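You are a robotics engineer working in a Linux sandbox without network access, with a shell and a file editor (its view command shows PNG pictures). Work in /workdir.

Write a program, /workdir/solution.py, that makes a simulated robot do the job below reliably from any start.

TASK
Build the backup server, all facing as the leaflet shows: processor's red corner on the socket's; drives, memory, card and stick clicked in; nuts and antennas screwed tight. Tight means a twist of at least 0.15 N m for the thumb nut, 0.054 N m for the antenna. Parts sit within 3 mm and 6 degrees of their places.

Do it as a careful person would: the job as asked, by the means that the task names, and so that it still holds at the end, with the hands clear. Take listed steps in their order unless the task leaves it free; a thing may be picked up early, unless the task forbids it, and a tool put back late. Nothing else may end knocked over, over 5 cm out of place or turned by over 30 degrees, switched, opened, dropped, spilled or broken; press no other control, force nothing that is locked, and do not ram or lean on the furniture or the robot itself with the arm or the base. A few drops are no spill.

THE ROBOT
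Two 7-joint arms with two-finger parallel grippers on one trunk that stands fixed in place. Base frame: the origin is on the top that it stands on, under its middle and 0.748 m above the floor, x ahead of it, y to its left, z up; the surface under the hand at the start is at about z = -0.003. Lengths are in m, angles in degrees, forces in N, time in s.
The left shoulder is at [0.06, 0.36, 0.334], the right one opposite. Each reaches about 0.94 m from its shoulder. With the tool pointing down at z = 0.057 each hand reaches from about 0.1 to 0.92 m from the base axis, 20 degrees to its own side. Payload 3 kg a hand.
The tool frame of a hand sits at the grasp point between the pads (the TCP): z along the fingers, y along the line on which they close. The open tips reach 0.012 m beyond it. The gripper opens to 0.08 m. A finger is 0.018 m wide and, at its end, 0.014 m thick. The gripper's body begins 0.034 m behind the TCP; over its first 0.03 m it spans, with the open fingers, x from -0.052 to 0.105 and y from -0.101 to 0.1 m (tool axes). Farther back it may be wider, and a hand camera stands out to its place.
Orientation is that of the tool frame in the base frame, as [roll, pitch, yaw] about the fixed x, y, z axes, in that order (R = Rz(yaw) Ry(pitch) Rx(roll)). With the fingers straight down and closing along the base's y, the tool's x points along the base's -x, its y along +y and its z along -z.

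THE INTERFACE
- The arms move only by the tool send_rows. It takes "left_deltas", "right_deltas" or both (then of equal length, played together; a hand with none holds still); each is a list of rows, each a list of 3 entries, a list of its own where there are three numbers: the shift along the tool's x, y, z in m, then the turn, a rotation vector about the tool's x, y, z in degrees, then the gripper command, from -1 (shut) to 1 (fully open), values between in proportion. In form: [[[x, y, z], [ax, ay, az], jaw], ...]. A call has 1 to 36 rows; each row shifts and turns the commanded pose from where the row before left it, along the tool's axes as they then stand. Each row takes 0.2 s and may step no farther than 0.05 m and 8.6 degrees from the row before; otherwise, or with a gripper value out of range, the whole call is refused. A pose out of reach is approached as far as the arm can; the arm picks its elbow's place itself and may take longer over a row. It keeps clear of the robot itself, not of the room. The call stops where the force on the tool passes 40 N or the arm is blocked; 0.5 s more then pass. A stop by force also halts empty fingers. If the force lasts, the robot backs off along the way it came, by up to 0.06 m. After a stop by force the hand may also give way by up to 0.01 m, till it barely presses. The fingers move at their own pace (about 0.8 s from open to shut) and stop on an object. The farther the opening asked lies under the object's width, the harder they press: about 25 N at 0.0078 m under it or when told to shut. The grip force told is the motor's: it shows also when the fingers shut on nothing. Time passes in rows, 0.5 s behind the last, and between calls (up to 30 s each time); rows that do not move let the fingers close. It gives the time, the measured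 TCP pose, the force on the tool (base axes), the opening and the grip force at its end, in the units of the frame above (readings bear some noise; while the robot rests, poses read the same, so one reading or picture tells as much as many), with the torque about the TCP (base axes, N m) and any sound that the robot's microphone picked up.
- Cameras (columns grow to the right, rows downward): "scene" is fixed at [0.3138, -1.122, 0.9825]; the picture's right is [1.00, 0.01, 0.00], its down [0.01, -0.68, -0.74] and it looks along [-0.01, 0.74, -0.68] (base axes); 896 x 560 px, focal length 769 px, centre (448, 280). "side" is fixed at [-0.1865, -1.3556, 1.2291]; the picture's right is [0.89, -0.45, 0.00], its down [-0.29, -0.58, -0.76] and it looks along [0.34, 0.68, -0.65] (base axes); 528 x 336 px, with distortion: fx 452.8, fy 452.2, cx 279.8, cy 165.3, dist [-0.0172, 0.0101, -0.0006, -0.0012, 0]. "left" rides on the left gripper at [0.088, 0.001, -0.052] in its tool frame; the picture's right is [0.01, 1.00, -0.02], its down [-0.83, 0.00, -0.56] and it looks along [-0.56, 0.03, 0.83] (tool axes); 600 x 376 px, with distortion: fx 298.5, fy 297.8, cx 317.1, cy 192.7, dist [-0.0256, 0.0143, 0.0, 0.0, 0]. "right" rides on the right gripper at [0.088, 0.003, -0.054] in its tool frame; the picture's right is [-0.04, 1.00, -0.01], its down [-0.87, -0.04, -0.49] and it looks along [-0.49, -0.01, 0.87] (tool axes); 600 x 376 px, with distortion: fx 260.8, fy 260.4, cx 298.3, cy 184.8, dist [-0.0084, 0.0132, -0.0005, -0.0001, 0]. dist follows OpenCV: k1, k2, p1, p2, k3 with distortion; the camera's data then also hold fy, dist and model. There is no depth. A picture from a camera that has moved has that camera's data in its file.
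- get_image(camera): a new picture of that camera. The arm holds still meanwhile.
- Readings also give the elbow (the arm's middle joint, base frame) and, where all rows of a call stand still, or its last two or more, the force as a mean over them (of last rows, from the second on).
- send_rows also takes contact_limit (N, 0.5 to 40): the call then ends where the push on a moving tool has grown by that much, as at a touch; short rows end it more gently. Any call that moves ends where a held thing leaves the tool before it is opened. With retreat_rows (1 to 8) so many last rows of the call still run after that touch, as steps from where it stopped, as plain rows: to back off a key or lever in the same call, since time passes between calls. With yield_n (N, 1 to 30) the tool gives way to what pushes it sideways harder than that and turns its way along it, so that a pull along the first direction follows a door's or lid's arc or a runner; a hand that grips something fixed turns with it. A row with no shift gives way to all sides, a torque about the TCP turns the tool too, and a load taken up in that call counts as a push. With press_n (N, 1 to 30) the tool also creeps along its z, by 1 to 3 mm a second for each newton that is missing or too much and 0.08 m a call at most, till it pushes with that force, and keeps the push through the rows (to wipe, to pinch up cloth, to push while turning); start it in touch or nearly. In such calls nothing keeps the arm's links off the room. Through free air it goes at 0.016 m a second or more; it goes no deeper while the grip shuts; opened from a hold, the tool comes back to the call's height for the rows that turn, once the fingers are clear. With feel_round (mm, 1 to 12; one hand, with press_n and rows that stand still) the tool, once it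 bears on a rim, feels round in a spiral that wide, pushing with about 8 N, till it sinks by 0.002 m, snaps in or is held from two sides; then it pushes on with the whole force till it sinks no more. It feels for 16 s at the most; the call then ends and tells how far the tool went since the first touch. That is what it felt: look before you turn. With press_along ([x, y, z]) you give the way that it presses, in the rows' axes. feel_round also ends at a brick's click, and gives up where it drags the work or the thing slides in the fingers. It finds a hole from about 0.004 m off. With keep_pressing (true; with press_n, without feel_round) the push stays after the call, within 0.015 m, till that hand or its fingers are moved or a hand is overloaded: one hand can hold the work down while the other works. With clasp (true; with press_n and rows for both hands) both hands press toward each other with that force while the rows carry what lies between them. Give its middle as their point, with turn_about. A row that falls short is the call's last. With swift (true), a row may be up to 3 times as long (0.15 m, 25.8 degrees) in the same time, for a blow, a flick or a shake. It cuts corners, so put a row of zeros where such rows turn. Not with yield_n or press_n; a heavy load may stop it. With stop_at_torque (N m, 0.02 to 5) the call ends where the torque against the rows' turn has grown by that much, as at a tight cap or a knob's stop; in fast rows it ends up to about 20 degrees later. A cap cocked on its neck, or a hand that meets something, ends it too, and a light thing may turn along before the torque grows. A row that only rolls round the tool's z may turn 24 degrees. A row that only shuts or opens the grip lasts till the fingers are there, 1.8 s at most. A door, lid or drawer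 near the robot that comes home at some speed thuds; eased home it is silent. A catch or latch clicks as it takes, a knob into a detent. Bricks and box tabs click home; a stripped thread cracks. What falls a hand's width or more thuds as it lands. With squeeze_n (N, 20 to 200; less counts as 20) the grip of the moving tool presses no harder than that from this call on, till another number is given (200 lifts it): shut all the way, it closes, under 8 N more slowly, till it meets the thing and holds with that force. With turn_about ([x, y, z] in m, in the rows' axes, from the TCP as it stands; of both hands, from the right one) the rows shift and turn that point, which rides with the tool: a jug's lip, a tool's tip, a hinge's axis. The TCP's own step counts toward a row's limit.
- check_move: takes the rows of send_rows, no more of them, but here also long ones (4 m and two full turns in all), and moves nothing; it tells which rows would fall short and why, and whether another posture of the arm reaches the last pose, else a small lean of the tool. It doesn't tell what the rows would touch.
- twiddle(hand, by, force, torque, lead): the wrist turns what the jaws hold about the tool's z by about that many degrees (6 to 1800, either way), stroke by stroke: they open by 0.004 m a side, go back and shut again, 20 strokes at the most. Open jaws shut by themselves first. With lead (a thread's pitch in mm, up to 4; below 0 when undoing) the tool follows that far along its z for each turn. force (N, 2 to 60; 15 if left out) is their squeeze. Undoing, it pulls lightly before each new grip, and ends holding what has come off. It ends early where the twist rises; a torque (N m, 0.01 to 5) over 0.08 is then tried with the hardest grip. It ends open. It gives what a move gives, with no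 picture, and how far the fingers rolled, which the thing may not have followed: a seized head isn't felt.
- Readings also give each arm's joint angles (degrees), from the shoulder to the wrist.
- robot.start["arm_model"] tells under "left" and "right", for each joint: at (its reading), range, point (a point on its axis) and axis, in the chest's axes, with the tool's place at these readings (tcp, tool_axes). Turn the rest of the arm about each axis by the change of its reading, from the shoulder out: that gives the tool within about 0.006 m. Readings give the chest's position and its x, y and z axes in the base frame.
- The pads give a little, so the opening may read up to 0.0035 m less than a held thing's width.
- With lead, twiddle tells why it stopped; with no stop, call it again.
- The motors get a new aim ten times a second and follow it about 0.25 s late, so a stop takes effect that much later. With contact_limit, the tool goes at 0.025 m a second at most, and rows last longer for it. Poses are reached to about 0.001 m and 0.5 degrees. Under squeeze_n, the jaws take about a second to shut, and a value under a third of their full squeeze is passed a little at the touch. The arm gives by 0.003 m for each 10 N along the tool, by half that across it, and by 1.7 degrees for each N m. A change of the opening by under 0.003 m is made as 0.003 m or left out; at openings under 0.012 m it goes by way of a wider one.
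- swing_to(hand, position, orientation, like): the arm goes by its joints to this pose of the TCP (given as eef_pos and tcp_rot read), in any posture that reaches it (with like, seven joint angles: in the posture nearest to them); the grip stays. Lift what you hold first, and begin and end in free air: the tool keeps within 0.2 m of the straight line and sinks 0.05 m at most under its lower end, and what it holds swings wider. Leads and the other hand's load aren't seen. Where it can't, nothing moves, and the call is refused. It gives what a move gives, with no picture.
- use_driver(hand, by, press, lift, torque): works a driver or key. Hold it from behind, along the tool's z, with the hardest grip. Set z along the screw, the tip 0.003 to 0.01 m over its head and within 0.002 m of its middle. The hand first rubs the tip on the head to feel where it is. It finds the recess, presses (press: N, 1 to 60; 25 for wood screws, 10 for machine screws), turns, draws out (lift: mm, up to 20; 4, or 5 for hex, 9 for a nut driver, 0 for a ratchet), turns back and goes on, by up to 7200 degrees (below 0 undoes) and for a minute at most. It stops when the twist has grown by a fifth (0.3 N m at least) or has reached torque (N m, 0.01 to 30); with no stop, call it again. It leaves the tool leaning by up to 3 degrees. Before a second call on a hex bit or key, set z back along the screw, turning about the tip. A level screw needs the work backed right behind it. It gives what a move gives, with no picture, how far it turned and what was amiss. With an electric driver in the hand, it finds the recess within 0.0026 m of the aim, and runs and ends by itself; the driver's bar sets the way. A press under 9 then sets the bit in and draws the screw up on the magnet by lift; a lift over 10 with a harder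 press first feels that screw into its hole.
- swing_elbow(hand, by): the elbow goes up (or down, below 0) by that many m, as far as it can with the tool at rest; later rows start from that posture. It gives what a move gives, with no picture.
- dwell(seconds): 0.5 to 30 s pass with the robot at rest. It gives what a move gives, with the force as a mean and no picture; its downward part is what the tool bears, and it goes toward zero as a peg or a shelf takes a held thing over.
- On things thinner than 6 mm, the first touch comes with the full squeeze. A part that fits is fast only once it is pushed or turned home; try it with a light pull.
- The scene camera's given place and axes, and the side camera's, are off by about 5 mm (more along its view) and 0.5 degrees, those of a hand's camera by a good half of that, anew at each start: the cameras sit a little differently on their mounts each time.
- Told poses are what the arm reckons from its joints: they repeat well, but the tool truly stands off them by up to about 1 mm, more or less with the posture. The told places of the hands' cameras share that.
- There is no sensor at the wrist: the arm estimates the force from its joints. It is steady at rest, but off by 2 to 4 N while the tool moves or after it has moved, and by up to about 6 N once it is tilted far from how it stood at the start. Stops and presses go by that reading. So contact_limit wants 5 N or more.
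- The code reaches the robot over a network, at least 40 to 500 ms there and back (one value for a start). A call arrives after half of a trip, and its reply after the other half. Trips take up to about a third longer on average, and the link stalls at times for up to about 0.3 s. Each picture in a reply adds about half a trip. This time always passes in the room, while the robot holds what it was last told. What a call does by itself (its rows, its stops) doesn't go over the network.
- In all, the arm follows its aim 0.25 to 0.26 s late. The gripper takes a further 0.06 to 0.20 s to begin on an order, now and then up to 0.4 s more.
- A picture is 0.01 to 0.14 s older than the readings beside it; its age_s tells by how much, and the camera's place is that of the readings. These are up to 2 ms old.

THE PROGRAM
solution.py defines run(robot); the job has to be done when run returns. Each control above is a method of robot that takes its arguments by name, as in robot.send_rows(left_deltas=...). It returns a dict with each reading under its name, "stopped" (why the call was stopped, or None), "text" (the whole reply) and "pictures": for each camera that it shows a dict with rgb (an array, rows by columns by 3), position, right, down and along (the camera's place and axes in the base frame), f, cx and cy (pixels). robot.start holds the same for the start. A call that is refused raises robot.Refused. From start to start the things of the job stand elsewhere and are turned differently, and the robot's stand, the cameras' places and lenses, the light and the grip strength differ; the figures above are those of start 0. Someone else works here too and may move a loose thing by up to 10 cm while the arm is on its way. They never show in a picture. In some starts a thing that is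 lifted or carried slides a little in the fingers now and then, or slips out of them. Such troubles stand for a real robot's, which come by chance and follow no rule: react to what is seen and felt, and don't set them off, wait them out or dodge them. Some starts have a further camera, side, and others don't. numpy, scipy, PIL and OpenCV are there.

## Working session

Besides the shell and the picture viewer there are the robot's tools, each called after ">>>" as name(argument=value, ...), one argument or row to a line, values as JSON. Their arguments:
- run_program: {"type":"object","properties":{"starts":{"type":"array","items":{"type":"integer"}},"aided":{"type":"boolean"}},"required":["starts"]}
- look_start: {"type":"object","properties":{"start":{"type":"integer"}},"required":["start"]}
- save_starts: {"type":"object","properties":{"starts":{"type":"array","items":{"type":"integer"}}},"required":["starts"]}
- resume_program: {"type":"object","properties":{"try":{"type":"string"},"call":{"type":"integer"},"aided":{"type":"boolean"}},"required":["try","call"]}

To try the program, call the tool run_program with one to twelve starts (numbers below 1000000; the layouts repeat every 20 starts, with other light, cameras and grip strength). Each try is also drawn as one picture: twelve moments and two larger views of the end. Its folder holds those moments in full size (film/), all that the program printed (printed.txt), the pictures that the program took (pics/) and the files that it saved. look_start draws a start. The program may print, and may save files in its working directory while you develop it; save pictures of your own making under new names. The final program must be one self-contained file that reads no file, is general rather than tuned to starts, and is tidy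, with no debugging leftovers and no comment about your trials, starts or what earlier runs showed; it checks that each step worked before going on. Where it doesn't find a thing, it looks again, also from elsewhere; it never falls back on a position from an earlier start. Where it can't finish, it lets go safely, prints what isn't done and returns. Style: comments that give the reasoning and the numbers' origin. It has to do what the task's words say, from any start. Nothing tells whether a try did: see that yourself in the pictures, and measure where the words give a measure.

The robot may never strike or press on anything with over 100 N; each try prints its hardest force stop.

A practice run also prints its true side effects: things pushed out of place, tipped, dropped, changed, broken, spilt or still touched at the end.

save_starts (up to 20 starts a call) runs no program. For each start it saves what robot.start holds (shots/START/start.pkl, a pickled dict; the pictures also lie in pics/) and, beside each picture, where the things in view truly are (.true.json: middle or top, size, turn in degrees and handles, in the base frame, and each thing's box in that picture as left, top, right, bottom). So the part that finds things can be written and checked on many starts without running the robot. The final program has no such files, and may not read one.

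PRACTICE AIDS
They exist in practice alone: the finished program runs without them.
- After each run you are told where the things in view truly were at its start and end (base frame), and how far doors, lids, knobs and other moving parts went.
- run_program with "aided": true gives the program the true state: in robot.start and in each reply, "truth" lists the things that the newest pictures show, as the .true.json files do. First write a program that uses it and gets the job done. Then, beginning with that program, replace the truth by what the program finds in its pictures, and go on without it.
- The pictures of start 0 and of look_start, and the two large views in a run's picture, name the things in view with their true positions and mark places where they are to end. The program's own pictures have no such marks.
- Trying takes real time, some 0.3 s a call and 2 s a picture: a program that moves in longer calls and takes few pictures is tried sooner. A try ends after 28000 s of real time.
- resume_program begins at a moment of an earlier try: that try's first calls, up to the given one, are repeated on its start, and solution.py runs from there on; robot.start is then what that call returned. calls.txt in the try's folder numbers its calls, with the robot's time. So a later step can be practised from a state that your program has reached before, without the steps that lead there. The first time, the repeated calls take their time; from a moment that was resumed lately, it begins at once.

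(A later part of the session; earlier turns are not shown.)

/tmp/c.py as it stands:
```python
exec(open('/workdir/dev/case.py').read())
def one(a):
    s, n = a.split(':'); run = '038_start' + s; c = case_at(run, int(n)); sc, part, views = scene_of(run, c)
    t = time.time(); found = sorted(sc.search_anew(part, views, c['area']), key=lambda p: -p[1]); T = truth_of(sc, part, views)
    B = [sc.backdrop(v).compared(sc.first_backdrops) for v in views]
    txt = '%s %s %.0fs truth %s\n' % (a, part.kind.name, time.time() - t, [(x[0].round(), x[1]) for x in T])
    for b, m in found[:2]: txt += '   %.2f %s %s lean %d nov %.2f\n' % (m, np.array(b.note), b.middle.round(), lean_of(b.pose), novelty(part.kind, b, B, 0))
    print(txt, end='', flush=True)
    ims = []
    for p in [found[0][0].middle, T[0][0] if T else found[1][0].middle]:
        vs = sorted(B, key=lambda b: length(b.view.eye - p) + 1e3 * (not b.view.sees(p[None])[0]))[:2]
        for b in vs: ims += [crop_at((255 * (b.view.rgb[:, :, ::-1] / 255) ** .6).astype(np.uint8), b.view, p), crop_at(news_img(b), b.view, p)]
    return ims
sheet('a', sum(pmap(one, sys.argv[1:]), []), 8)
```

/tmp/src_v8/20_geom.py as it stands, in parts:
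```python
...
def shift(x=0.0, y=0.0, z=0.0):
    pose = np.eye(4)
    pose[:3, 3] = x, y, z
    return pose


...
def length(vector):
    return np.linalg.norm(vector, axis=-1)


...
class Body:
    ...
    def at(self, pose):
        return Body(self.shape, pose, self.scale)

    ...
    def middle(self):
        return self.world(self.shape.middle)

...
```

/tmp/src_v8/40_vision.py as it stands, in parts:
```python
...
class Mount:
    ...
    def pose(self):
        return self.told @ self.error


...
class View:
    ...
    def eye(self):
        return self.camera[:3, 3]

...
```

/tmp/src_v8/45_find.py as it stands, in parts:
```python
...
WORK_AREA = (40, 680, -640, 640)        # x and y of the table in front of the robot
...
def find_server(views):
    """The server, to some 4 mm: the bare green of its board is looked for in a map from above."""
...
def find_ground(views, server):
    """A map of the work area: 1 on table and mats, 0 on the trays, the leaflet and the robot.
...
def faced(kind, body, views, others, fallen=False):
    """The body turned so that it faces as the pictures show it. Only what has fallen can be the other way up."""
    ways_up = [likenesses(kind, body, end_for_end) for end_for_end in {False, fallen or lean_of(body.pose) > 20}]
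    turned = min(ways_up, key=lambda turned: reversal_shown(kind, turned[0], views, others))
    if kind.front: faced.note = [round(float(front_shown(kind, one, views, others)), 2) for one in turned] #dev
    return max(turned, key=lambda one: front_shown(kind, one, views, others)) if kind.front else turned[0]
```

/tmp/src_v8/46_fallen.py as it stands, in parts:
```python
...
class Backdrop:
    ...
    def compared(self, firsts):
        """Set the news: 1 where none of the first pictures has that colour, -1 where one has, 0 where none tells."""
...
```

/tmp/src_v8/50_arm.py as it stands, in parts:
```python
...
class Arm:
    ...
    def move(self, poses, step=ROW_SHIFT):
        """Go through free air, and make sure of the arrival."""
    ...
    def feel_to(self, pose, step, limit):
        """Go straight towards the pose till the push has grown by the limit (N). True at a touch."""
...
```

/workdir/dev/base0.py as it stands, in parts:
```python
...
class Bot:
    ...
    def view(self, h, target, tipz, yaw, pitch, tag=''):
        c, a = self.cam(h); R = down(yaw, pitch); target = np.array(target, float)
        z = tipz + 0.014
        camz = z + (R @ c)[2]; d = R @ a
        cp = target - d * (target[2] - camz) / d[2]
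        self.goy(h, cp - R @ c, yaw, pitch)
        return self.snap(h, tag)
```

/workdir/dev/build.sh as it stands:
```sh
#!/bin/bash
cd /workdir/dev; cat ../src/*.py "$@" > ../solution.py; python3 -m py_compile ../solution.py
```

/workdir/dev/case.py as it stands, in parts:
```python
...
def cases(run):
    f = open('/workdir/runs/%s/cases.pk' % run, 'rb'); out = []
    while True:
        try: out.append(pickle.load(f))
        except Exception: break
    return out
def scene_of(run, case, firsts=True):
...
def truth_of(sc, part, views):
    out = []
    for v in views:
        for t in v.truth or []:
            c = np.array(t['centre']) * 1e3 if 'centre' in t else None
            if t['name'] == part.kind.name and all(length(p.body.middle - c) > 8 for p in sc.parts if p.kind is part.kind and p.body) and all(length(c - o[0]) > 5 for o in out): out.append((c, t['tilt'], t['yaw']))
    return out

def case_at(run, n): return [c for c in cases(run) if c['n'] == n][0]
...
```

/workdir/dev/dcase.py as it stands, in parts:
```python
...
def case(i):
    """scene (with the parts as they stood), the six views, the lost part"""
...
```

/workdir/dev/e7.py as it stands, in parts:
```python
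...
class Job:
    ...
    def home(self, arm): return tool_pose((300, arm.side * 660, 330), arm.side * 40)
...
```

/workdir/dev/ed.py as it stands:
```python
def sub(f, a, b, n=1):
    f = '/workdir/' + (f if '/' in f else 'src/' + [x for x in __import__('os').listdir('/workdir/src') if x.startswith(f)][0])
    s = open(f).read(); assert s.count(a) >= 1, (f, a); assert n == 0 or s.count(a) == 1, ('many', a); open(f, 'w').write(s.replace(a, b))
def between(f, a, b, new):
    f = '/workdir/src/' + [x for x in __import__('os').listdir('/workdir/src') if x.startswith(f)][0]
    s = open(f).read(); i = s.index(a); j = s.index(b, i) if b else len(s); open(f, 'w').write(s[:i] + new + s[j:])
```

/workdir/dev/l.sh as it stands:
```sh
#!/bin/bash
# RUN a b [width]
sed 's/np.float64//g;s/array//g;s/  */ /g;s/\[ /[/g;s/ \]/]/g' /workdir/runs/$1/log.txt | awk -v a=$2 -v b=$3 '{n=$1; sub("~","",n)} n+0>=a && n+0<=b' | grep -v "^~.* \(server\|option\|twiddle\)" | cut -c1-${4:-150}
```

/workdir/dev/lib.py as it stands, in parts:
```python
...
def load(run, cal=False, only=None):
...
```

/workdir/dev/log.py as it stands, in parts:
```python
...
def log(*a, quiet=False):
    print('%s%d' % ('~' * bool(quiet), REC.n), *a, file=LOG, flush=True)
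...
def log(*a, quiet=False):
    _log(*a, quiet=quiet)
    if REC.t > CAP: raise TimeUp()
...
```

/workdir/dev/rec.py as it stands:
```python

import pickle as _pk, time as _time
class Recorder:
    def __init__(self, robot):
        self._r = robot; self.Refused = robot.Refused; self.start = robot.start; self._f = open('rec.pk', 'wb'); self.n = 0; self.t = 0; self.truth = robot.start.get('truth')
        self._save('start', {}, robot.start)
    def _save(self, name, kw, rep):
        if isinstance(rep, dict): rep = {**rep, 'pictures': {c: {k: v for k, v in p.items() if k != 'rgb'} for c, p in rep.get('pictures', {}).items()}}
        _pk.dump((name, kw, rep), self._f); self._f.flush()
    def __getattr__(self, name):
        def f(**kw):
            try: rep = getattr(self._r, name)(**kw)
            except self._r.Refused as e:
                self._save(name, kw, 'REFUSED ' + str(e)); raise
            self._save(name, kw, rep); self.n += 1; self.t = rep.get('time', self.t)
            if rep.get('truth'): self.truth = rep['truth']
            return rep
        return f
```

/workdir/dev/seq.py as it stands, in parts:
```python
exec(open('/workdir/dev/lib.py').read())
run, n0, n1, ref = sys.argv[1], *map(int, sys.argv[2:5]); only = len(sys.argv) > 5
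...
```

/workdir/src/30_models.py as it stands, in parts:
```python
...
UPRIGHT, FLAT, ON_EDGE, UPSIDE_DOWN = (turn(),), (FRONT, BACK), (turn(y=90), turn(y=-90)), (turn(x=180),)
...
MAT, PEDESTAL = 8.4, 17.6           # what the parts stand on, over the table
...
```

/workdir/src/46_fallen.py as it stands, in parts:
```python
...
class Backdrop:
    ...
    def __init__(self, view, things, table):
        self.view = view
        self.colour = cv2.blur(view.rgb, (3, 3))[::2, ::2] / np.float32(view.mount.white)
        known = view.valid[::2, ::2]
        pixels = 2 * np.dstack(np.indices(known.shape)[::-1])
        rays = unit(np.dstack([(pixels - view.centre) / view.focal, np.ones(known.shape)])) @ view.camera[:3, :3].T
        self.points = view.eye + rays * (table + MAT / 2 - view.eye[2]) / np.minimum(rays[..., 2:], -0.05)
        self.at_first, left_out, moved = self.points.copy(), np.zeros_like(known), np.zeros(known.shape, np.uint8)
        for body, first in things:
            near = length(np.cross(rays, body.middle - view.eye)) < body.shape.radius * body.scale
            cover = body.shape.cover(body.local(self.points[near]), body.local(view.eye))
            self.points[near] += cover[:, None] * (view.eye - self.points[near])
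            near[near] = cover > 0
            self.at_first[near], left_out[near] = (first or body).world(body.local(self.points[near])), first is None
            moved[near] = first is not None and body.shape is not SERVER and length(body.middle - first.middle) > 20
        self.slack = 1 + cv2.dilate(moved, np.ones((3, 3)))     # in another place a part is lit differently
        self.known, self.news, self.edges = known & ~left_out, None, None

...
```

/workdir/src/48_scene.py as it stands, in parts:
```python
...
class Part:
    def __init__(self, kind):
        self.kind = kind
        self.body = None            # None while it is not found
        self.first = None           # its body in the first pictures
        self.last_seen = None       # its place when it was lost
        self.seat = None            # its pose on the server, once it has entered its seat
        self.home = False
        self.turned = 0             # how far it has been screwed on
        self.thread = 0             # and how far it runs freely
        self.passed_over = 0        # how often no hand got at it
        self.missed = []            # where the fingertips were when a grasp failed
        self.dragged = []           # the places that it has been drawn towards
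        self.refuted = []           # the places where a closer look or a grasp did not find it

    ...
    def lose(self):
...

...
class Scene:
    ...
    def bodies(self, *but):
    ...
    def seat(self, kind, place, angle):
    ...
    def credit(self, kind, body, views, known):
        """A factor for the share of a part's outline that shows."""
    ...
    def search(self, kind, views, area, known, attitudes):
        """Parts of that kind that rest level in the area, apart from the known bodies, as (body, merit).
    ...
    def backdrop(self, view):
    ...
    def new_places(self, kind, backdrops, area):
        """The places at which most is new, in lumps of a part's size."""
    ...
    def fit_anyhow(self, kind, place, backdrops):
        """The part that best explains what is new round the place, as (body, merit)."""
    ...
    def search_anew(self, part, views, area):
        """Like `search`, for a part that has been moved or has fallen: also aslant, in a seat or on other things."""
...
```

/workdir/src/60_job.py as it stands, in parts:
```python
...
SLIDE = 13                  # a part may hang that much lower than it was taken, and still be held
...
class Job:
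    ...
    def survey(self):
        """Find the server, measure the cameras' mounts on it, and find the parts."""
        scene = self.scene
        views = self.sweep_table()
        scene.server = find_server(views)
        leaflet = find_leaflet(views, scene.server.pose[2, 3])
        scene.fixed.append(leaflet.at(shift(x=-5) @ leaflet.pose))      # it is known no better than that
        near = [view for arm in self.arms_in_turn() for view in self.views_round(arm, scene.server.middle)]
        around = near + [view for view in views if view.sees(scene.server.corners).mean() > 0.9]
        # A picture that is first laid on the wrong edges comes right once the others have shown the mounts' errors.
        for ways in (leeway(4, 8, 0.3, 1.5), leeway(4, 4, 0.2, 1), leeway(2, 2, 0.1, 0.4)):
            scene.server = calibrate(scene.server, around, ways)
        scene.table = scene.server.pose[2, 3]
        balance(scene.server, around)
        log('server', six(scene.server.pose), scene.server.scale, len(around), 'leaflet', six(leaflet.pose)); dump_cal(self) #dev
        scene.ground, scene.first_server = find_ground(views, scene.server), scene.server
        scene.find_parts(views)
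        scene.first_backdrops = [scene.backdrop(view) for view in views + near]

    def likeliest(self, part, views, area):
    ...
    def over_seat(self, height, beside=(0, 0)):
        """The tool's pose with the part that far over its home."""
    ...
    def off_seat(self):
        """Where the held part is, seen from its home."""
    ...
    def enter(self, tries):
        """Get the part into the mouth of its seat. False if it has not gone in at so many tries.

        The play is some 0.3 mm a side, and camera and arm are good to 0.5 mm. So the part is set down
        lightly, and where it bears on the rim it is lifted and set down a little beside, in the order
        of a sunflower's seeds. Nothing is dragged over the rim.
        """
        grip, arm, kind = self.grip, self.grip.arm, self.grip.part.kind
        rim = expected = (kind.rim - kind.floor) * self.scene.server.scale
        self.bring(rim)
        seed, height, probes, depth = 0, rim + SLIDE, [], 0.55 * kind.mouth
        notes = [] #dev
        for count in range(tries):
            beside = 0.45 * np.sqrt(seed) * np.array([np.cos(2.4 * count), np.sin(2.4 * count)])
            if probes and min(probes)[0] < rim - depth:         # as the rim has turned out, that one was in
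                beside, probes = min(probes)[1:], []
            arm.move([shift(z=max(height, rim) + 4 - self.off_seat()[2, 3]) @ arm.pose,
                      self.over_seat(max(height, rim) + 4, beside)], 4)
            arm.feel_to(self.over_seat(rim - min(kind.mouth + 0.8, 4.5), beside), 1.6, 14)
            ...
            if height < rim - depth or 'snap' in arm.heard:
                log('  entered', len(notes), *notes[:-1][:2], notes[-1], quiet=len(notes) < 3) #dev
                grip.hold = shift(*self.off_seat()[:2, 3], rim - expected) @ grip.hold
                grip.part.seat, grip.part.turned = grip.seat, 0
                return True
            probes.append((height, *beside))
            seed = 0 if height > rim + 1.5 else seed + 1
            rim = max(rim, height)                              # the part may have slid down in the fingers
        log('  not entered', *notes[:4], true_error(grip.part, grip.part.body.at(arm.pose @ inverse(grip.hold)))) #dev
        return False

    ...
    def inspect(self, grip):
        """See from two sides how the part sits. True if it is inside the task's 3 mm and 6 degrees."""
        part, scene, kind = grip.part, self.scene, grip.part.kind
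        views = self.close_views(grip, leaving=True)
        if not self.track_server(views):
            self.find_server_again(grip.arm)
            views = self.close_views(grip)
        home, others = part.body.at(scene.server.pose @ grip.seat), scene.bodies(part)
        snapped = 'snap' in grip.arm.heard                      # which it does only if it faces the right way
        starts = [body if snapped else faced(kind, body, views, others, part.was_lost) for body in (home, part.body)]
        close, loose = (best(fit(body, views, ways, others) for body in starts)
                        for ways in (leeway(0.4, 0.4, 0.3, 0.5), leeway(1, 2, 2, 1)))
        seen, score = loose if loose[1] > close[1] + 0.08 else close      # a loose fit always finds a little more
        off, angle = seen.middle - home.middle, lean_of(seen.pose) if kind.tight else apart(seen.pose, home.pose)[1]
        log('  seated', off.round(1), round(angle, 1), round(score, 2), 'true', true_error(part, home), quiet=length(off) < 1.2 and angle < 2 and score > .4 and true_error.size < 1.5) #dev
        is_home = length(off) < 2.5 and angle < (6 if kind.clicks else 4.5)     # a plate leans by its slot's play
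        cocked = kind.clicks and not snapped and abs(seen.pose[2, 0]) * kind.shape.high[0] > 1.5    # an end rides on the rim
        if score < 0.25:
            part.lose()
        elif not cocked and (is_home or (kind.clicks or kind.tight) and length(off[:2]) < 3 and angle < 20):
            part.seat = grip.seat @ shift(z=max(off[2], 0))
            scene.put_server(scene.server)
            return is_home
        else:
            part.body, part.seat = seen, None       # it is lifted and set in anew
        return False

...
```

```bash
cd /workdir && grep -n -A3 "^MEMORY" src/30_models.py; python3 dev/seq.py 039_start179 224 250 226 c | sed 's/w6[0-9.]* //g'; python3 dev/seq.py 039_start179 158 194 160 c | sed 's/w6[0-9.]* //g'; bash dev/l.sh 039_start179 248 330 | cut -c1-150 | head -14
```

```text
14:MEMORY_SLOTS = [(-83, 54), (-83, 24)]
15-BAYS = [(34, -4), (62, -4), (90, -4), (118, -4)]
16-CARD_SLOT, CELL_SLOT, STICK_SLOT = (-12, 40), (-12, -50), (76, -66)
17-PRINT_TOP = 19
--
90:MEMORY = Kind(
91-    'memory module', Shape([block(0, 0, 68, 3, 0, 32), *(mark(oblong(x, 19.8, 12.2, 14.5, 1.6), at=face)
92-                                                         for x in (-24, -8, 8, 24) for face in (FRONT, BACK))], 3),
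93-    'teal', (1.5,), MEMORY_SLOTS, yaw=0, period=180, rim=29, floor=21, tips=13,
226 [0. 0. 0.] F[-1 -2  4] ; 228 [-0.1  0.  -0.2] F[-1 -2  4] ; 230 [-0.2 -1.   1.5] F[-2 -3  8] ; 232 [-0.5  0.2  1.5] F[-1 -2  8] ; 234 [-1.4  0.1  1.5] F[ 0 -2  7] ; 236 [ 0.9 -1.   1.2] F[-1 -1 -1] ; 238 [-0.6  1.2  1.3] F[-1 -2  1] ; 240 [-0.5 -0.5  1. ] F[ 3 -7 15] ; 242 [1.1 0.5 0.8] F[ 0 -2 -1] ; 244 [-1.   0.7  0.7] F[ 1 -4  9] ; 246 [ 0.5 -1.3  0.3] F[-1 -2  4] ; 248 [0.6 1.4 0.1] F[-1 -2  6] ; 249 [ 0.6  1.4 -0.3] F[-1 -2 -1] ; [180.0, 0.1, -157.9] [ 53.  16.   1. 152.  -1.  11.  32.]
160 [0. 0. 0.] F[ 0 -2  5] ; 162 [ 0.1 -0.   0. ] F[-2 -2  3] ; 164 [ 0.2 -0.2  0.3] F[1 0 3] ; 166 [0.2 0.7 1.3] F[ 1 -2  7] ; 168 [0.5 0.2 0.6] F[ 1 -2  4] ; 170 [0.2 0.1 0.4] F[-1  1  5] ; 172 [0.1 0.8 0.3] F[ 1 -3  5] ; 174 [ 0.1 -0.3  0.4] F[3 0 6] ; 176 [0.3 0.1 0.3] F[-1 -4  5] ; 178 [-0.2  0.2  0.3] F[ 3 -5  7] ; 180 [-0.  -0.1  0.6] F[-3  1  4] ; 182 [-0.1  0.7  0.4] F[-3 -7  7] ; 184 [-2.  -0.1  2.2] F[1 0 7] ; 190 [-0.7  1.7  0.7] F[ 0 -3  4] ; 192 [-1.   1.8  0.6] F[ 3 -2  3] ; 193 [-1.   1.9 -1.4] F[-1 -2 -1] ; [-179.9, 5.4, -158.3] [ 64.  19. -10. 151.   3.   6.  30.]
248 entered 12 [0.2 -0.1 -1.] [0.1 -0. -1.2] [0.9 1.4 -0.9]
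275 STOP stopped in row 2 (right hand): the force on the tool passed its limit at 51 N (the readings are from after the None [307. -27. 38.]
275 TROUBLE stopped in row 2 (right hand): the force on the tool passed its limit at 51 N (t
284 seated [1.9 0.6 2.1] 4.6 0.44 true [-0.1 2. 8.4] y3 t1
284 == memory module [303. -28. 34.] 448s
~293 width 66.5 66.5 24.1 [-1.3 0.3 -0.3]
317 pushed 24 ((-1.8), 32) ((-1.9), 32) ((-1.9), 32) [-1. -2.3] [-0.3 1.6 -1.9 1.1 0.3 -0.1] 
326 seated [0.6 -0.3 0.9] 1.6 0.26 true [0.3 10.6 -6.7] y-2 t90
326 == network card [292. -471. 27.] 497s
326 option (84, (22.8)) right w 6 lean 30 along 0
```

```bash
cd /workdir && grep -n "mouth" src/30_models.py | cut -c1-140; cat > /tmp/m.py <<'E'
import glob, re, collections, numpy as np, sys
inn = collections.defaultdict(list); rim = collections.defaultdict(list); cnt=collections.defaultdict(list)
for f in sorted(glob.glob('/workdir/runs/0[34]*/log.txt')):
    if int(f.split('/')[-2][:3]) < 33: continue
    kind = None
    for l in open(f, errors='replace'):
        m = re.match(r'~?(\d+) == ([a-z ]+?) (\[|None)', l)
        if m: kind = m.group(2).split()[-1]
        if ' entered ' in l and 'not' not in l:
            v=[float(x.split()[-1]) for x in re.findall(r'\[([^\]]*)\]', l)]
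            inn[kind].append(v[-1]); rim[kind]+=v[:-1]; cnt[kind].append(int(l.split('entered')[1].split()[0]))
        elif 'not entered' in l: cnt[kind].append(99)
for k in inn: print(k, len(inn[k]), 'in', np.percentile(inn[k],[5,50,80,90,97]).round(1), 'rim', len(rim[k]), np.percentile(rim[k] or [0],[0,5,20,50,90]).round(1), 'n>3:', sorted(c for c in cnt[k] if c>3))
E
python3 /tmp/m.py
```

```text
25:def slot(place, outer, mouth, top, edges):
26:    return [block(*place, *outer, PRINT_TOP, top, edges=edges), mark(oblong(*place, *mouth, top))]
75:    mouth: float = 4.5      # how far under the rim it sinks without force, at least
88:    headings=90, fallen=(), mouth=3.2, front=([(-13.5, -13.5, 5.8)], [(-4, -4, 5.8)]),
94:    headings=90, mouth=2.3, clicks=True, ends=(2.5, 29.5))
98:    headings=90, mouth=2.3, clicks=True, ends=(45.5, 2.5),
125:    headings=90, fallen=FLAT + ON_EDGE, mouth=3.8, clicks=True, ends=(45, 6.5))
processor 30 in [-3.9 -2.8 -2.4 -1.9 -1.6] rim 7 [-1.5 -1.5 -1.4 -0.2  0.7] n>3: [6, 8]
module 72 in [-2.1 -1.4 -0.9 -0.   1.1] rim 60 [-1.3 -1.3 -1.1 -0.9  1.1] n>3: [4, 4, 5, 5, 5, 6, 7, 7, 8, 10, 11, 11, 11, 12, 12, 12, 13, 13, 17, 19, 22, 24, 35, 99, 99, 99, 99, 99, 99, 99, 99, 99, 99]
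card 30 in [-2.  -1.4 -1.  -0.6 -0.5] rim 28 [-1.2 -1.2 -1.1 -0.9  0.6] n>3: [5, 6, 6, 8, 9, 9, 12]
cell 28 in [-5.  -4.4 -4.2 -3.9 -3.5] rim 0 [0. 0. 0. 0. 0.] n>3: [99, 99, 99, 99]
sink 52 in [-4.9 -4.4 -4.2 -4.  -3.9] rim 0 [0. 0. 0. 0. 0.] n>3: []
fan 40 in [-5.  -4.3 -4.  -3.9 -3.6] rim 0 [0. 0. 0. 0. 0.] n>3: []
nut 54 in [-5.  -4.3 -4.  -3.9 -3.5] rim 5 [0.4 0.4 0.6 0.7 0.9] n>3: [6]
antenna 48 in [-5.3 -4.6 -4.2 -4.1 -3.5] rim 5 [0.2 0.2 0.4 0.5 8.4] n>3: [8, 9]
drive 94 in [-4.9 -4.4 -4.1 -3.9 -1.6] rim 16 [-1.1 -1.  -0.7 -0.6 -0.1] n>3: [4, 4, 4, 5, 10]
stick 20 in [-3.8 -3.  -2.7 -2.  -1.6] rim 15 [-1.9 -1.7 -0.6  0.1  1.3] n>3: [5, 8, 9, 11, 12, 13, 26, 99]
```

```bash
cd /workdir && cat > /tmp/m2.py <<'E'
import glob, re, collections, numpy as np, sys, pickle
for d in sorted(glob.glob('/workdir/runs/039_*')):
    kind = None; want={}
    for l in open(d+'/log.txt', errors='replace'):
        m = re.match(r'~?(\d+) == ([a-z ]+?) (\[|None)', l)
        if m: kind = m.group(2).split()[-1]
        if ' entered ' in l and 'not' not in l and kind in ('module','card','stick'): want[int(l.split()[0].strip('~'))]=kind[:3]+l.split('entered')[1].split()[0]
    f=open(d+'/rec.pk','rb'); R=[]
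    while True:
        try: name,kw,r=pickle.load(f)
        except Exception: break
        if isinstance(r,dict): R.append((kw,{k:v for k,v in r.items() if 'eef' in k or 'force' in k}))
    out=[]
    for n,k in want.items():
        h='left' if 'left_deltas' in R[n][0] else 'right'; z0=R[n][1][h+'_eef_pos'][2]
        out.append(k+' '+' '.join('%.1f/%d'%(1e3*(z0-R[i][1][h+'_eef_pos'][2]),R[i][1][h+'_force'][2]) for i in range(n+1,n+6,2)))
    print(d[-3:],' | '.join(out[:4]))
E
python3 /tmp/m2.py
```

```text
160 mod1 2.3/-2 2.2/4 2.4/10 | mod1 2.6/0 2.6/2 2.7/12 | car2 2.6/-1 2.6/1 2.6/7 | sti5 4.9/-2 4.9/1 5.2/9
161 mod1 2.2/0 2.2/8 2.3/16 | mod4 2.2/1 2.2/7 2.3/13 | car2 2.7/2 2.7/6 2.7/12
163 mod1 2.4/1 2.4/6 2.4/15 | mod1 2.4/0 2.4/3 2.4/10 | car1 6.3/3 7.2/7 7.5/10 | sti2 4.0/0 4.0/7 4.0/13
166 mod3 2.4/0 2.4/6 2.5/13 | mod6 2.3/0 2.3/7 2.4/13 | sti1 4.7/-4 4.8/6 6.4/10
168 mod1 2.4/-1 2.4/5 2.4/11 | mod1 2.6/-2 2.6/1 2.7/9 | car2 2.1/0 2.1/6 2.2/14 | sti1 3.9/-1 3.9/6 4.0/13
169 mod1 2.7/3 2.7/8 2.9/8 | mod13 2.5/1 2.5/8 2.5/14 | car2 2.0/0 2.1/9 2.4/17
171 mod1 2.3/0 2.3/4 2.3/11 | mod1 2.2/0 2.2/4 2.2/11 | car6 1.9/3 1.9/12 2.0/18 | sti1 6.8/14 6.8/2 -267.4/1Traceback (most recent call last):
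  File "/tmp/m2.py", line 16, in <module>
    out.append(k+' '+' '.join('%.1f/%d'%(1e3*(z0-R[i][1][h+'_eef_pos'][2]),R[i][1][h+'_force'][2]) for i in range(n+1,n+6,2)))
                     ~~~~~~~~^^^^^^^^^^^^^^^^^^^^^^^^^^^^^^^^^^^^^^^^^^^^^^^^^^^^^^^^^^^^^^^^^^^^^^^^^^^^^^^^^^^^^^^^^^^^^^^^
  File "/tmp/m2.py", line 16, in <genexpr>
    out.append(k+' '+' '.join('%.1f/%d'%(1e3*(z0-R[i][1][h+'_eef_pos'][2]),R[i][1][h+'_force'][2]) for i in range(n+1,n+6,2)))
                                                 ~~~~~~~^^^^^^^^^^^^^^
KeyError: 'left_eef_pos'
```

```bash
cd /workdir && cat > /tmp/e.py <<'E'
exec(open('/workdir/dev/ed.py').read())
sub('30', "mouth=2.3", "mouth=2.8", 0)
between('60', "        seed, height, probes, depth = 0, rim + SLIDE", "        log('  not entered'", '''        centre, seed, height, probes, depth = np.zeros(2), 0, rim + SLIDE, [(rim, 0, 0)], 0.55 * kind.mouth
        notes = [] #dev
        for count in range(tries):
            beside = centre + 0.45 * np.sqrt(seed) * np.array([np.cos(2.4 * count), np.sin(2.4 * count)])
            arm.move([shift(z=max(height, rim) + 4 - self.off_seat()[2, 3]) @ arm.pose,
                      self.over_seat(max(height, rim) + 4, beside)], 4)
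            arm.feel_to(self.over_seat(rim - 4.5, beside), 1.6, 14)
            height = self.off_seat()[2, 3]
            notes.append(np.r_[self.off_seat()[:2, 3], height - expected].round(1)) #dev
            if height < rim - depth or 'snap' in arm.heard:
                log('  entered', len(notes), *notes[:-1][:2], notes[-1], quiet=len(notes) < 3) #dev
                grip.hold = shift(*self.off_seat()[:2, 3], rim - expected) @ grip.hold
                grip.part.seat, grip.part.turned = grip.seat, 0
                return True
            probes.append((height, *beside))
            seed = 0 if height > rim + 1.5 else seed + 1
            rim = max(probes[-3:])[0]       # the part may have slid down in the fingers, and it creeps up at each touch
            if rim - kind.mouth - 1.5 < min(probes[1:][-3:])[0] < rim - depth:      # as it turns out, that one was in
                centre, seed, probes = np.array(min(probes[1:][-3:])[1:]), 0, probes[-1:]
''')
E
python3 /tmp/e.py; grep -n "def credit" -A14 src/48_scene.py; grep -ah " seated " runs/03[3-9]*/log.txt | sed 's/.*seated \[[^]]*\] //' | awk '{s=$2; t=$NF; sub("t","",t); n=split($0,a,"["); split(a[2],b,"]"); m=split(b[1],c," "); e=sqrt(c[1]^2+c[2]^2+c[3]^2); if (s<0.56) printf "%s/%.0f/%s ", s, e, t}' | tr ' ' '\n' | sort -n | tr '\n' ' '
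```

```text
107:    def credit(self, kind, body, views, known):
108-        """A factor for the share of a part's outline that shows."""
109-        if kind is PROCESSOR and lean_of(body.pose) < 140:      # pedestal and socket are squares, too
110-            return np.interp(front_shown(kind, body, views, known), (-0.3, 0.1), (0.6, 1))
111-        black_on_dark = kind.colour == 'black' and self.server.hides(body.middle[None], -1e4 * UP)[0]
112-        return 1.3 if black_on_dark else 1.0
113-
114-    def search(self, kind, views, area, known, attitudes):
115-        """Parts of that kind that rest level in the area, apart from the known bodies, as (body, merit).
116-
117-        Colour proposes them, and their edges have to bear them out.
118-        """
119-        scale, floors = self.server.scale, [0, MAT] + [PEDESTAL] * (kind is PROCESSOR)
120-        margin = 6 if kind is CELL else -1                          # any bluish edge could pass for the cell
121-        weight, proposed, found = read_map(self.ground, WORK_AREA, level(area, 0)), [], []
0.11/74/0 0.16/28/175 0.16/82/0 0.19/75/85 0.2/156/90 0.2/17/90 0.2/30/0 0.22/19/147 0.22/69/4 0.24/102/90 0.24/18/171 0.25/8/8 0.26/13/90 0.26/28/175 0.29/13/13 0.31/31/90 0.32/115/113 0.34/230/0 0.36/27/0 0.37/13/90 0.37/14/90 0.38/19/90 0.4/4/10 0.4/57/93 0.41/11/1 0.42/5/7 0.44/53/56 0.44/9/1 0.47/11/9 0.47/4/9 0.48/1/180 0.48/26/6 0.48/32/90 0.49/0/180 0.49/1/180 0.49/29/90 0.5/31/90 0.51/2/0 0.52/1/0 0.52/2/0 0.52/3/7 0.53/3/0 0.54/1/0 0.55/1/0 0.55/1/0 0.55/2/0 0.55/2/1 
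```

```bash
cd /workdir && sed -n 46,106p src/48_scene.py; sed -n 135,204p src/48_scene.py
```

```text
        self.other_hand = []        # while it holds out a part
        self.parts = [Part(kind) for kind in PLAINEST_FIRST for _ in kind.places]
        self.first_backdrops, self.holders = [], []
        self.set_down = []          # the open places used so far; one may have been on a mat's edge

    def bodies(self, *but):
        found = [part.body for part in self.parts if part not in but] + [self.server] + self.fixed + self.other_hand
        return [body for body in found if body is not None and body not in but]

    def room(self, bodies, but=None):
        """The least gap to anything. Fingers and parts may go down to the table, the rest stays over the holders."""
        heights = [one.bottom - self.table - (HOLDER_TOP if one.shape in (PALM, CAMERA) else -4) for one in bodies]
        return min(heights + [one.gap(other) for one in bodies for other in self.bodies(but)])

    def open_place(self, shoulder, but):
        """A place in easy reach that is far from all things. The floor looks like the table, so it is well inside."""
        grid = level((200, 480, -400, 400), self.table + 15, 10)
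        to_border = cv2.distanceTransform(np.uint8(self.ground > 0), cv2.DIST_L2, 3) * MAP_STEP
        rooms = [read_map(to_border, WORK_AREA, grid), 200 - abs(length((grid - shoulder)[..., :2]) - 500),
                 *(body.distance(grid) for body in self.bodies(but)), *(body.distance(grid) - 10 for body in self.holders),
                 *(length(grid - place) + 25 for place in self.set_down[-2:])]
        self.set_down.append(grid.reshape(-1, 3)[np.min(rooms, axis=0).argmax()])
        return self.set_down[-1][:2]

    def seat(self, kind, place, angle):
        return shift(*np.r_[place, kind.floor] * self.server.scale) @ turn(z=kind.yaw + angle)

    def free_places(self, kind):
        return [place for place in kind.places if not any(part.kind is kind and part.sits_at(place) for part in self.parts)]

    def put_server(self, server):
        self.server = server
        for part in self.parts:
            if part.seat is not None:
                part.body = part.body.at(server.pose @ part.seat)

    def support(self, view, held):
        """The share of the outlines of the server and the parts in it that the picture bears out."""
        bodies = [self.server] + [part.body for part in self.parts if part.home]
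        edges = [edges for body in bodies for edges in edges_of(body, [view], self.bodies(body, held), 3)]
        return best_step(edges, leeway(0.3, 0.1), 3, 10)[1] if edges else 0.0

    def settled(self, body):
        """The body laid level, and on the table, a mat or the pedestal if it is near one of these."""
        axes = body.pose[:3, :3].T
        upmost = max([*axes, *-axes], key=lambda axis: axis[2])
        body = body.spun(np.degrees(np.arccos(min(upmost[2], 1))), unit(np.cross(upmost, UP)))
        over = min(body.bottom - self.table - np.array([0, MAT, PEDESTAL]) * body.scale, key=abs)
        return body.at(shift(z=-over * (abs(over) < 5)) @ body.pose)

    def measure(self, body, views, others, doubt, aslant=False):
        """The fit of a part that is some `doubt` mm off. Even if it may lie aslant, level is likelier."""
        yaw = 75 * doubt / body.shape.radius
        starts, fits = [body], []
        if aslant:
            for lean in (7, 3):     # its top is what showed its colour, so that stays in place
                top = shift(*body.middle[:2], body.corners[:, 2].max())
                body, score = fit(body, views, leeway_about(top, body, (doubt, doubt, 3, lean, lean, yaw)), others, 100)
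            starts, fits = starts + [body], [(body, score - 0.08)]
        return best(fits + [fit(self.settled(start), views, leeway(doubt, 0.4, 0, yaw), others) for start in starts])

    def find_parts(self, views):
        """Look for each part, standing and then lying."""
        for kind in PLAINEST_FIRST:
            stages, found = [(UPRIGHT, 1.0), (kind.fallen, 0.9)], []
            for part in [part for part in self.parts if part.kind is kind]:
                known = self.bodies()
                while stages and best(found)[1] < SURE:
                    attitudes, prior = stages.pop(0)
                    found += [(body, prior * merit) for body, merit in self.search(kind, views, WORK_AREA, known, attitudes)]
                body, merit = best(found)
                if merit > LIKELY:
                    part.first = part.body = faced(kind, body, views, known)
                    found = [pair for pair in found if stands_free(pair[0], [body], 3)]
                    if kind not in (HEAT_SINK, FAN, NUT) and lean_of(body.pose) < 20:
                        self.holders.append(holder_of(body))
                log('  found', kind.name, round(merit, 2), len(stages), part.body and (np.array(body.note), six(body.pose), true_error(part)), quiet=merit > .45) #dev

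    def backdrop(self, view):
        things = [(self.server, self.first_server), *((part.body, part.first) for part in self.parts if part.body),
                  *((body, None) for body in self.fixed)]
        return Backdrop(view, things, self.table)

    def new_places(self, kind, backdrops, area):
        """The places at which most is new, in lumps of a part's size."""
        grid = np.array([level(area, self.table + z, 6) for z in range(3, 140, 6)])
        weight = np.maximum(read_map(self.ground, WORK_AREA, grid[0]), 0.3)
        new = gaussian_filter(weight * news_at(backdrops, grid)[0].clip(0) ** 2, kind.shape.radius / 18)
        peaks = (new == maximum_filter(new, 5)) & (new > 0.002)
        return grid[peaks][np.argsort(-new[peaks])[:6]]

    def fit_anyhow(self, kind, place, backdrops):
        """The part that best explains what is new round the place, as (body, merit)."""
        views, known, scale, fits = [one.view for one in backdrops], self.bodies(), self.server.scale, []
        spread = (2.5, 2.5, 2.5, *[100 / kind.shape.radius] * 3)
        for body in tumbled(Body(kind.shape, shift(*place - kind.shape.middle * scale), scale), backdrops, known, self.table):
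            ends = sorted([body, likenesses(kind, body, True)[0]], key=lambda one: lean_of(one.pose))
            ends = ends[:1] if kind.ends or kind.underside or kind is CELL else ends    # upright, unless colours say otherwise
            starts = [faced(kind, one, views, known, True) for one in ends]
            starts += [body.at(starts[0].pose @ shift(z=plug)) for plug in (-13, 13) if kind is STICK]  # it hardly shows
            fits += [fit(one, views, leeway_about(shift(*one.middle), one, spread), known, 100) for one in starts]
        body, score = self.measure(faced(kind, best(fits)[0], views, known, True), views, known, 1.0, True)
        body.note = -1, score #dev
        afloat = min(body.bottom - self.table - MAT, *(body.gap(other) for other in known + self.holders))
        return body, score * self.credit(kind, body, views, known) * np.interp(afloat, (5, 15), (1, 0.4))

    def search_anew(self, part, views, area):
        """Like `search`, for a part that has been moved or has fallen: also aslant, in a seat or on other things."""
        if len(views) < 2:
            return []
        kind, known, seated = part.kind, self.bodies(), []
        backdrops = [self.backdrop(view).compared(self.first_backdrops) for view in views]
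        for place in self.free_places(kind):
            home = Body(kind.shape, self.server.pose @ self.seat(kind, place, 0), self.server.scale)
            body, score = fit(faced(kind, home, views, known, True), views, leeway(0.4, 2, 1.5, 0.5), known)
            seated.append((body, score * self.credit(kind, body, views, known)))
            body.note = -2, score #dev
        resting_level = self.search(kind, views, area, known, UPRIGHT + kind.fallen)    # maybe back at its first place
        anyhow = [self.fit_anyhow(kind, place, backdrops) for place in self.new_places(kind, backdrops, area)]
        return [(body, merit * novelty(kind, body, backdrops, unchanged) * part.odds(body.middle))
                for found, unchanged in ((seated, 0.3), (resting_level, 0.75), (anyhow, 0)) for body, merit in found]

    def note_seat(self, part):
        """A part that has dropped squarely into a seat is pushed home there."""
        kind = part.kind
        for place, angle in itertools.product(self.free_places(kind), range(0, 360, kind.period)):
            seat, deep_enough = self.seat(kind, place, angle), kind.rim - kind.floor - 0.55 * kind.mouth
            off = inverse(self.server.pose @ seat) @ part.body.pose
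            if length(off[:2, 3]) < 2.5 and -3 < off[2, 3] < deep_enough and length(rotvec(off)) < 16:
                part.seat = seat @ shift(z=max(off[2, 3], 0))
        self.put_server(self.server)
```

```bash
cd /workdir && bash dev/l.sh 039_start176 770 900 | tail -12; tail -5 runs/039_start176/printed.txt | cut -c1-300; tail -3 runs/039_start176/calls.txt | cut -c1-200; ls -la runs/039_start176 | head -20; python3 - <<'E'
exec(open('/workdir/dev/case.py').read())
print([(c['n'],len(c['pics']),c['area']) for c in cases('039_start176')])
E
```

```text
773 twiddle [0.1 -0.1 0.4] the twist at the wrist rose to the torqu 63.0
777 twiddle [0.2 0.5 0.4] the twist at the wrist rose to the torqu 2.0
779 == boot stick [304. -421. 23.] 1489s
779 option (103, (22.1)) right w 7 lean 45 along 0
787 located 2 [0.2 -1.7 0.4 -0. 0. -7.1] 0.37 0.27 0 [0.2 -0.2 0.1] y8 t0 
790 pre 0.35 [0.2 -0.2 0.1] y8 t0
~792 width 7.0 7.0 40.6 [-2.5 3.4 5.6]
794 STOP stopped in row 19 (right hand): the held thing left the tool; the commanded pose is now the measured one thud [337. -141. 206.]
794 TROUBLE stopped in row 19 (right hand): the held thing left the tool; the commanded pose
795 == boot stick None 1521s
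811 1532.6 s check_move
812 1534.2 s send_rows
813 1534.5 s get_image
total 5092
drwxr-xr-x   4 agent agent    4096 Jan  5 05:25 .
drwxr-xr-x 116 agent agent    4096 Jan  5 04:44 ..
-rw-r--r--   1 agent agent     766 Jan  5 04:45 cal.pk
-rw-r--r--   1 agent agent   17961 Jan  1  1970 calls.txt
-rw-r--r--   1 agent agent    6913 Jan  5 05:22 cases.pk
drwxr-xr-x   2 agent agent    4096 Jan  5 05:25 film
-rw-r--r--   1 agent agent 1709439 Jan  1  1970 film.png
-rw-r--r--   1 agent agent   13634 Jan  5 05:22 log.txt
drwxr-xr-x   2 agent agent   12288 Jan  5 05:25 pics
-rw-r--r--   1 agent agent       0 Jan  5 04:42 printed.txt
-rw-r--r--   1 agent agent 3282945 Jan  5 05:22 rec.pk
-rw-r--r--   1 agent agent  135662 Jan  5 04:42 solution.py
[(813, 6, (np.float64(118.78666122104624), np.float64(558.7866612210462), np.float64(-361.60657841426547), np.float64(78.39342158573453)))]
```

```bash
cd /workdir && bash dev/build.sh rec.py log.py; sed -i "s/'038_start' + s/glob.glob('\/workdir\/runs\/*_start' + s)[-1].split('\/')[-1]/" /tmp/c.py; sed -i '1a import glob' /tmp/c.py; cat > /tmp/t.py <<'E'
exec(open('/workdir/dev/case.py').read())
import resource, faulthandler; faulthandler.dump_traceback_later(200, exit=True)
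run='039_start176'; c=case_at(run,813); sc,part,views=scene_of(run,c)
print(resource.getrusage(0).ru_maxrss/1e3); t=time.time()
found=sorted(sc.search_anew(part,views,c['area']),key=lambda p:-p[1])
print(time.time()-t, resource.getrusage(0).ru_maxrss/1e3, [(b.middle.round(),round(m,2)) for b,m in found[:3]], truth_of(sc,part,views))
E
timeout 400 python3 /tmp/t.py 2>&1 | tail -12; free -m; cat /sys/fs/cgroup/memory.max /sys/fs/cgroup/memory.events /sys/fs/cgroup/memory.peak 2>/dev/null; ls -l --time-style=full-iso runs/039_*/log.txt | awk '{print $7,$9}' | cut -c1-8,19-
```

```text
545.08
20.83125376701355 775.58 [(array([ 420., -209.,   -5.]), np.float64(0.61)), (array([ 420., -209.,   -5.]), np.float64(0.61)), (array([ 429., -218.,   -5.]), np.float64(0.49))] [(array([ 420., -209.,   -5.]), 90, 42.0)]
               total        used        free      shared  buff/cache   available
Mem:            3984         385        3489          13         353        3599
Swap:              0           0           0
05:28:07 runs/039_start160/log.txt
05:53:58 runs/039_start161/log.txt
05:33:56 runs/039_start163/log.txt
05:28:15 runs/039_start166/log.txt
05:28:53 runs/039_start168/log.txt
05:41:22 runs/039_start169/log.txt
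05:30:17 runs/039_start171/log.txt
05:40:29 runs/039_start172/log.txt
05:28:53 runs/039_start174/log.txt
05:22:56 runs/039_start176/log.txt
05:27:11 runs/039_start177/log.txt
05:33:41 runs/039_start179/log.txt
```

```bash
cd /workdir && sed -n 76,142p src/46_fallen.py; cat > /tmp/t.py <<'E'
exec(open('/workdir/dev/case.py').read())
import tracemalloc, functools
run='039_start176'; c=case_at(run,813); sc,part,views=scene_of(run,c)
tracemalloc.start()
def peak(name, f):
    a=tracemalloc.get_traced_memory()[0]; tracemalloc.reset_peak(); r=f(); b,p=tracemalloc.get_traced_memory(); print(name, round((p-a)/1e6), round((b-a)/1e6)); return r
kind=part.kind; known=sc.bodies()
B=peak('backdrops', lambda:[sc.backdrop(v).compared(sc.first_backdrops) for v in views])
peak('search', lambda: sc.search(kind, views, c['area'], known, UPRIGHT+kind.fallen))
P=peak('places', lambda: sc.new_places(kind,B,c['area']))
peak('places all', lambda: sc.new_places(kind,B,WORK_AREA))
peak('anyhow', lambda: sc.fit_anyhow(kind,P[0],B))
fv=sc.first_views[:18]
peak('search all', lambda: sc.search(kind, fv, WORK_AREA, known, UPRIGHT))
peak('server', lambda: find_server(fv))
peak('ground', lambda: find_ground(fv, sc.first_server))
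E
timeout 500 python3 /tmp/t.py 2>&1 | tail -12
```

```text
    Where a part is expected, a faint change is enough, and `unchanged` is the credit for none at all.
    """
    news, tints = ([], []), ([], [])
    for one in backdrops:
        for zone, new, tint in zip(one.on_and_round(body), news, tints):
            new += list(one.news[zone])
            tint += list(np.log(one.colour[zone] + 0.06) @ COLOURS[kind.colour])
    if not all(news):
        return 0.0
    (on, around), contrast = map(np.mean, news), np.percentile(tints[0], 75) - np.median(tints[1])
    colourless = kind is PROCESSOR and lean_of(body.pose) > 140     # its underside is as green as the board
    credit = ramp(on, -0.8, 0.2) * (0.6 + 0.4 * max(ramp(contrast, 0, 0.2), colourless))
    return (np.interp(on, (-1, -0.5), (unchanged, 1)) if unchanged else credit) * np.interp(around, (-0.4, 0.2), (1, 0.6))


def climbed(worth, spread):
    """Turns and places, the best first: random ones keep each random step that adds worth, and the worst drop out."""
    random = np.random.default_rng(0)
    turns, places = Rotation.from_quat(random.normal(size=(6000, 4))).as_matrix(), spread * random.normal(size=(6000, 3))
    merits = worth(turns, places)
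    for count, size in zip(np.geomspace(6000, 300, 70), np.geomspace(1, 0.1, 70)):
        steps = size * random.normal(size=(2, *places.shape)) * (random.random((2, *places.shape)) < 0.5)
        tried = turns @ Rotation.from_rotvec(0.4 * steps[0]).as_matrix(), places + spread * steps[1]
        merit = worth(*tried)
        better = merit > merits
        turns[better], places[better], merits[better] = tried[0][better], tried[1][better], merit[better]
        kept = np.argsort(-merits)[:int(count)]
        turns, places, merits = turns[kept], places[kept], merits[kept]
    return zip(turns, places)


def tumbled(body, backdrops, others, table):
    """The body, near its place, in some poses in which it fills what is new and has its edges on new edges."""
    shape, random = body.shape, np.random.default_rng(0)
    step = max(1.5, shape.radius / 25)
    half = int(1.8 * shape.radius / step) + 4
    grid = body.middle + step * (np.moveaxis(np.indices((2 * half + 1,) * 3), 0, 3) - half)
    values = news_at(backdrops, grid)
    values[:, grid[..., 2] < table - 1.5] = -1
    for other in others:
        near = (values[0] > -0.3) & (length(grid - other.middle) < other.shape.radius * other.scale)
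        near[near] = other.distance(grid[near]) < -1.5
        values[:, near] = -0.3                      # no worse than that, as a drive may have dropped into a bay
    inner = random.uniform(shape.low, shape.high, (400, 3))
    points = [(some - shape.middle).T * body.scale / step
              for some in (inner[shape.distance(inner) < 0.5][:80], random.permutation(shape.points)[:120])]
    rays, faces = unit(np.array([one.view.eye for one in backdrops]) - body.middle), 1 / (shape.high - shape.low)

    def per_point(turns, places):
        cells = (np.int32(turns @ some + places[..., None] / step + half + 0.5).clip(0, 2 * half) for some in points)
        inside, on_edges = (value[at[:, 0], at[:, 1], at[:, 2]].mean(1) for value, at in zip(values, cells))
        return inside + 3 * on_edges + 0.3

    def by_area(turns, places):
        """Edgeways to the cameras, a plate fits any one strong edge; showing its face, it explains more."""
        return per_point(turns, places) * (abs(rays @ turns) @ faces).mean(1) ** 0.7

    found = []
    for worth, enough in ((by_area, 5), (per_point, 9)):
        for axes, place in climbed(worth, shape.radius / 4):
            pose = shift(*body.middle + place)
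            pose[:3, :3] = axes
            one = body.at(pose @ shift(*-shape.middle * body.scale))
            if len(found) < enough and all(other.distance(one.corners).max() > 2 * step for other in found):
                found.append(one)
    return found

backdrops 151 24
search 24 0
places 14 0
places all 60 0
anyhow 55 0
search all 122 0
server 42 0
ground 100 1
```

```bash
cd /workdir && sed -n 60,84p src/30_models.py; cat > /tmp/e.py <<'E'
exec(open('/workdir/dev/ed.py').read())
sub('46', "self.points = view.eye + rays * (table + MAT / 2 - view.eye[2]) / np.minimum(rays[..., 2:], -0.05)", "self.points = np.float32(view.eye + rays * (table + MAT / 2 - view.eye[2]) / np.minimum(rays[..., 2:], -0.05))")
sub('60', '''        scene.first_backdrops = [scene.backdrop(view) for view in views + near]
''', '''        for view in views + near:
            scene.first_backdrops.append(scene.backdrop(view))
            del view.rgb                                        # the backdrop keeps enough of it
''')
sub('48', "        self.missed = [] ", "        self.doubted = 0            # how often it was not clearly seen in its seat\n        self.missed = [] ")
sub('60', '''        starts = [body if snapped else faced(kind, body, views, others, part.was_lost) for body in (home, part.body)]
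''', '''        starts = [home, part.body, home.at(shift(z=kind.depth) @ home.pose)]
        starts = starts[:2] if snapped else [faced(kind, body, views, others, part.was_lost) for body in starts]
''')
between('60', "        cocked = kind.clicks and not snapped", "            part.seat = grip.seat @ shift(z=max(off[2], 0))", '''        cocked = kind.clicks and not snapped and abs(seen.pose[2, 0]) * kind.shape.high[0] > 1.5    # an end rides on the rim
        half_in = (kind.clicks or kind.tight) and length(off[:2]) < 3 and off[2] < kind.depth - kind.entry and angle < 20
        if score * max(scene.credit(kind, seen, views, others), 1) < max(0.48 - 0.06 * part.doubted - snapped, 0.25):
            part.doubted += 1                       # if it is found there again, it is just hard to see
            part.lose()
        elif (is_home or half_in) and not cocked:
''')
sub('60', "rim = expected = (kind.rim - kind.floor) * self.scene.server.scale", "rim = expected = kind.depth * self.scene.server.scale")
sub('60', "        centre, seed, height, probes, depth = np.zeros(2), 0, rim + SLIDE, [(rim, 0, 0)], 0.55 * kind.mouth", "        centre, seed, height, probes = np.zeros(2), 0, rim + SLIDE, [(rim, 0, 0)]")
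sub('60', "if height < rim - depth or 'snap'", "if height < rim - kind.entry or 'snap'")
between('60', "            if rim - kind.mouth - 1.5 <", "        log('  not entered'", '''            lowest, *place = min(probes[1:][-3:])
            if kind.entry < rim - lowest < kind.mouth + 1.5:    # as the rim has turned out, that one was in
                centre, seed, probes = np.array(place), 0, probes[-1:]
''')
sub('48', "seat, deep_enough = self.seat(kind, place, angle), kind.rim - kind.floor - 0.55 * kind.mouth", "seat = self.seat(kind, place, angle)")
sub('48', "-3 < off[2, 3] < deep_enough and", "-3 < off[2, 3] < kind.depth - kind.entry and")
E
python3 /tmp/e.py; grep -n "kind.rim\|\.mouth" src/*.py | cut -c1-170
```

```text
class Kind:
    """A sort of part."""

    name: str
    shape: Shape
    colour: str             # by which it stands out ...
    depths: tuple           # ... this far under its top
    places: list            # of its seats on the server
    yaw: float              # on the server, as the leaflet shows it
    period: int             # the turn after which it looks the same
    rim: float              # the height of its bottom where it first meets its seat,
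    floor: float            # and where it is home
    tips: float             # how far over its bottom the fingertips stay, clear of holder and seat
    headings: int           # the hand can take it at each multiple of this turn
    fallen: tuple = FLAT    # how else it may lie
    mouth: float = 4.5      # how far under the rim it sinks without force, at least
    clicks: bool = False
    thread: tuple = (0, 0)  # the least and the most degrees by which a screwed part is run down
    tight: float = 0.0      # the twist in N m that the task asks of a screwed part
    front: tuple = ()       # two sets of points that tell how it faces: the first is the redder one
    ends: tuple = ()        # two heights that tell which way up it is: its faces are redder at the first
    underside: tuple = ()   # a colour, where its underside alone has that, and where to compare with (else with white)


PROCESSOR = Kind(
src/60_job.py:558:            if kind.entry < rim - lowest < kind.mouth + 1.5:    # as the rim has turned out, that one was in
```

```bash
cd /workdir && cat > /tmp/e.py <<'E'
exec(open('/workdir/dev/ed.py').read())
sub('30', '''(else with white)

''', '''(else with white)

    @property
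    def depth(self):
        return self.rim - self.floor

    @property
    def entry(self):
        """So far under the rim it counts as in its seat: about halfway between the two cases."""
        return 0.55 * self.mouth

''')
E
python3 /tmp/e.py; bash dev/build.sh rec.py log.py; python3 dev/names.py; grep -n "rgb" dev/log.py dev/rec.py | cut -c1-160
cp -r src /tmp/src_v9
```

```text
UNDEFINED REC fill
UNDEFINED REC start_log
UNDEFINED REC log
UNDEFINED LOG log
UNDEFINED REC true_error
UNDEFINED REC log
UNDEFINED REC run
UNDEFINED REC note_truth
UNDEFINED REC build_
UNDEFINED REC dump_case
UNDEFINED REC alook_
unused ['_time']
attrs {'sum'}
unused methods []
dev/rec.py:8:        if isinstance(rep, dict): rep = {**rep, 'pictures': {c: {k: v for k, v in p.items() if k != 'rgb'} for c, p in rep.get('pictures', {}).item
```

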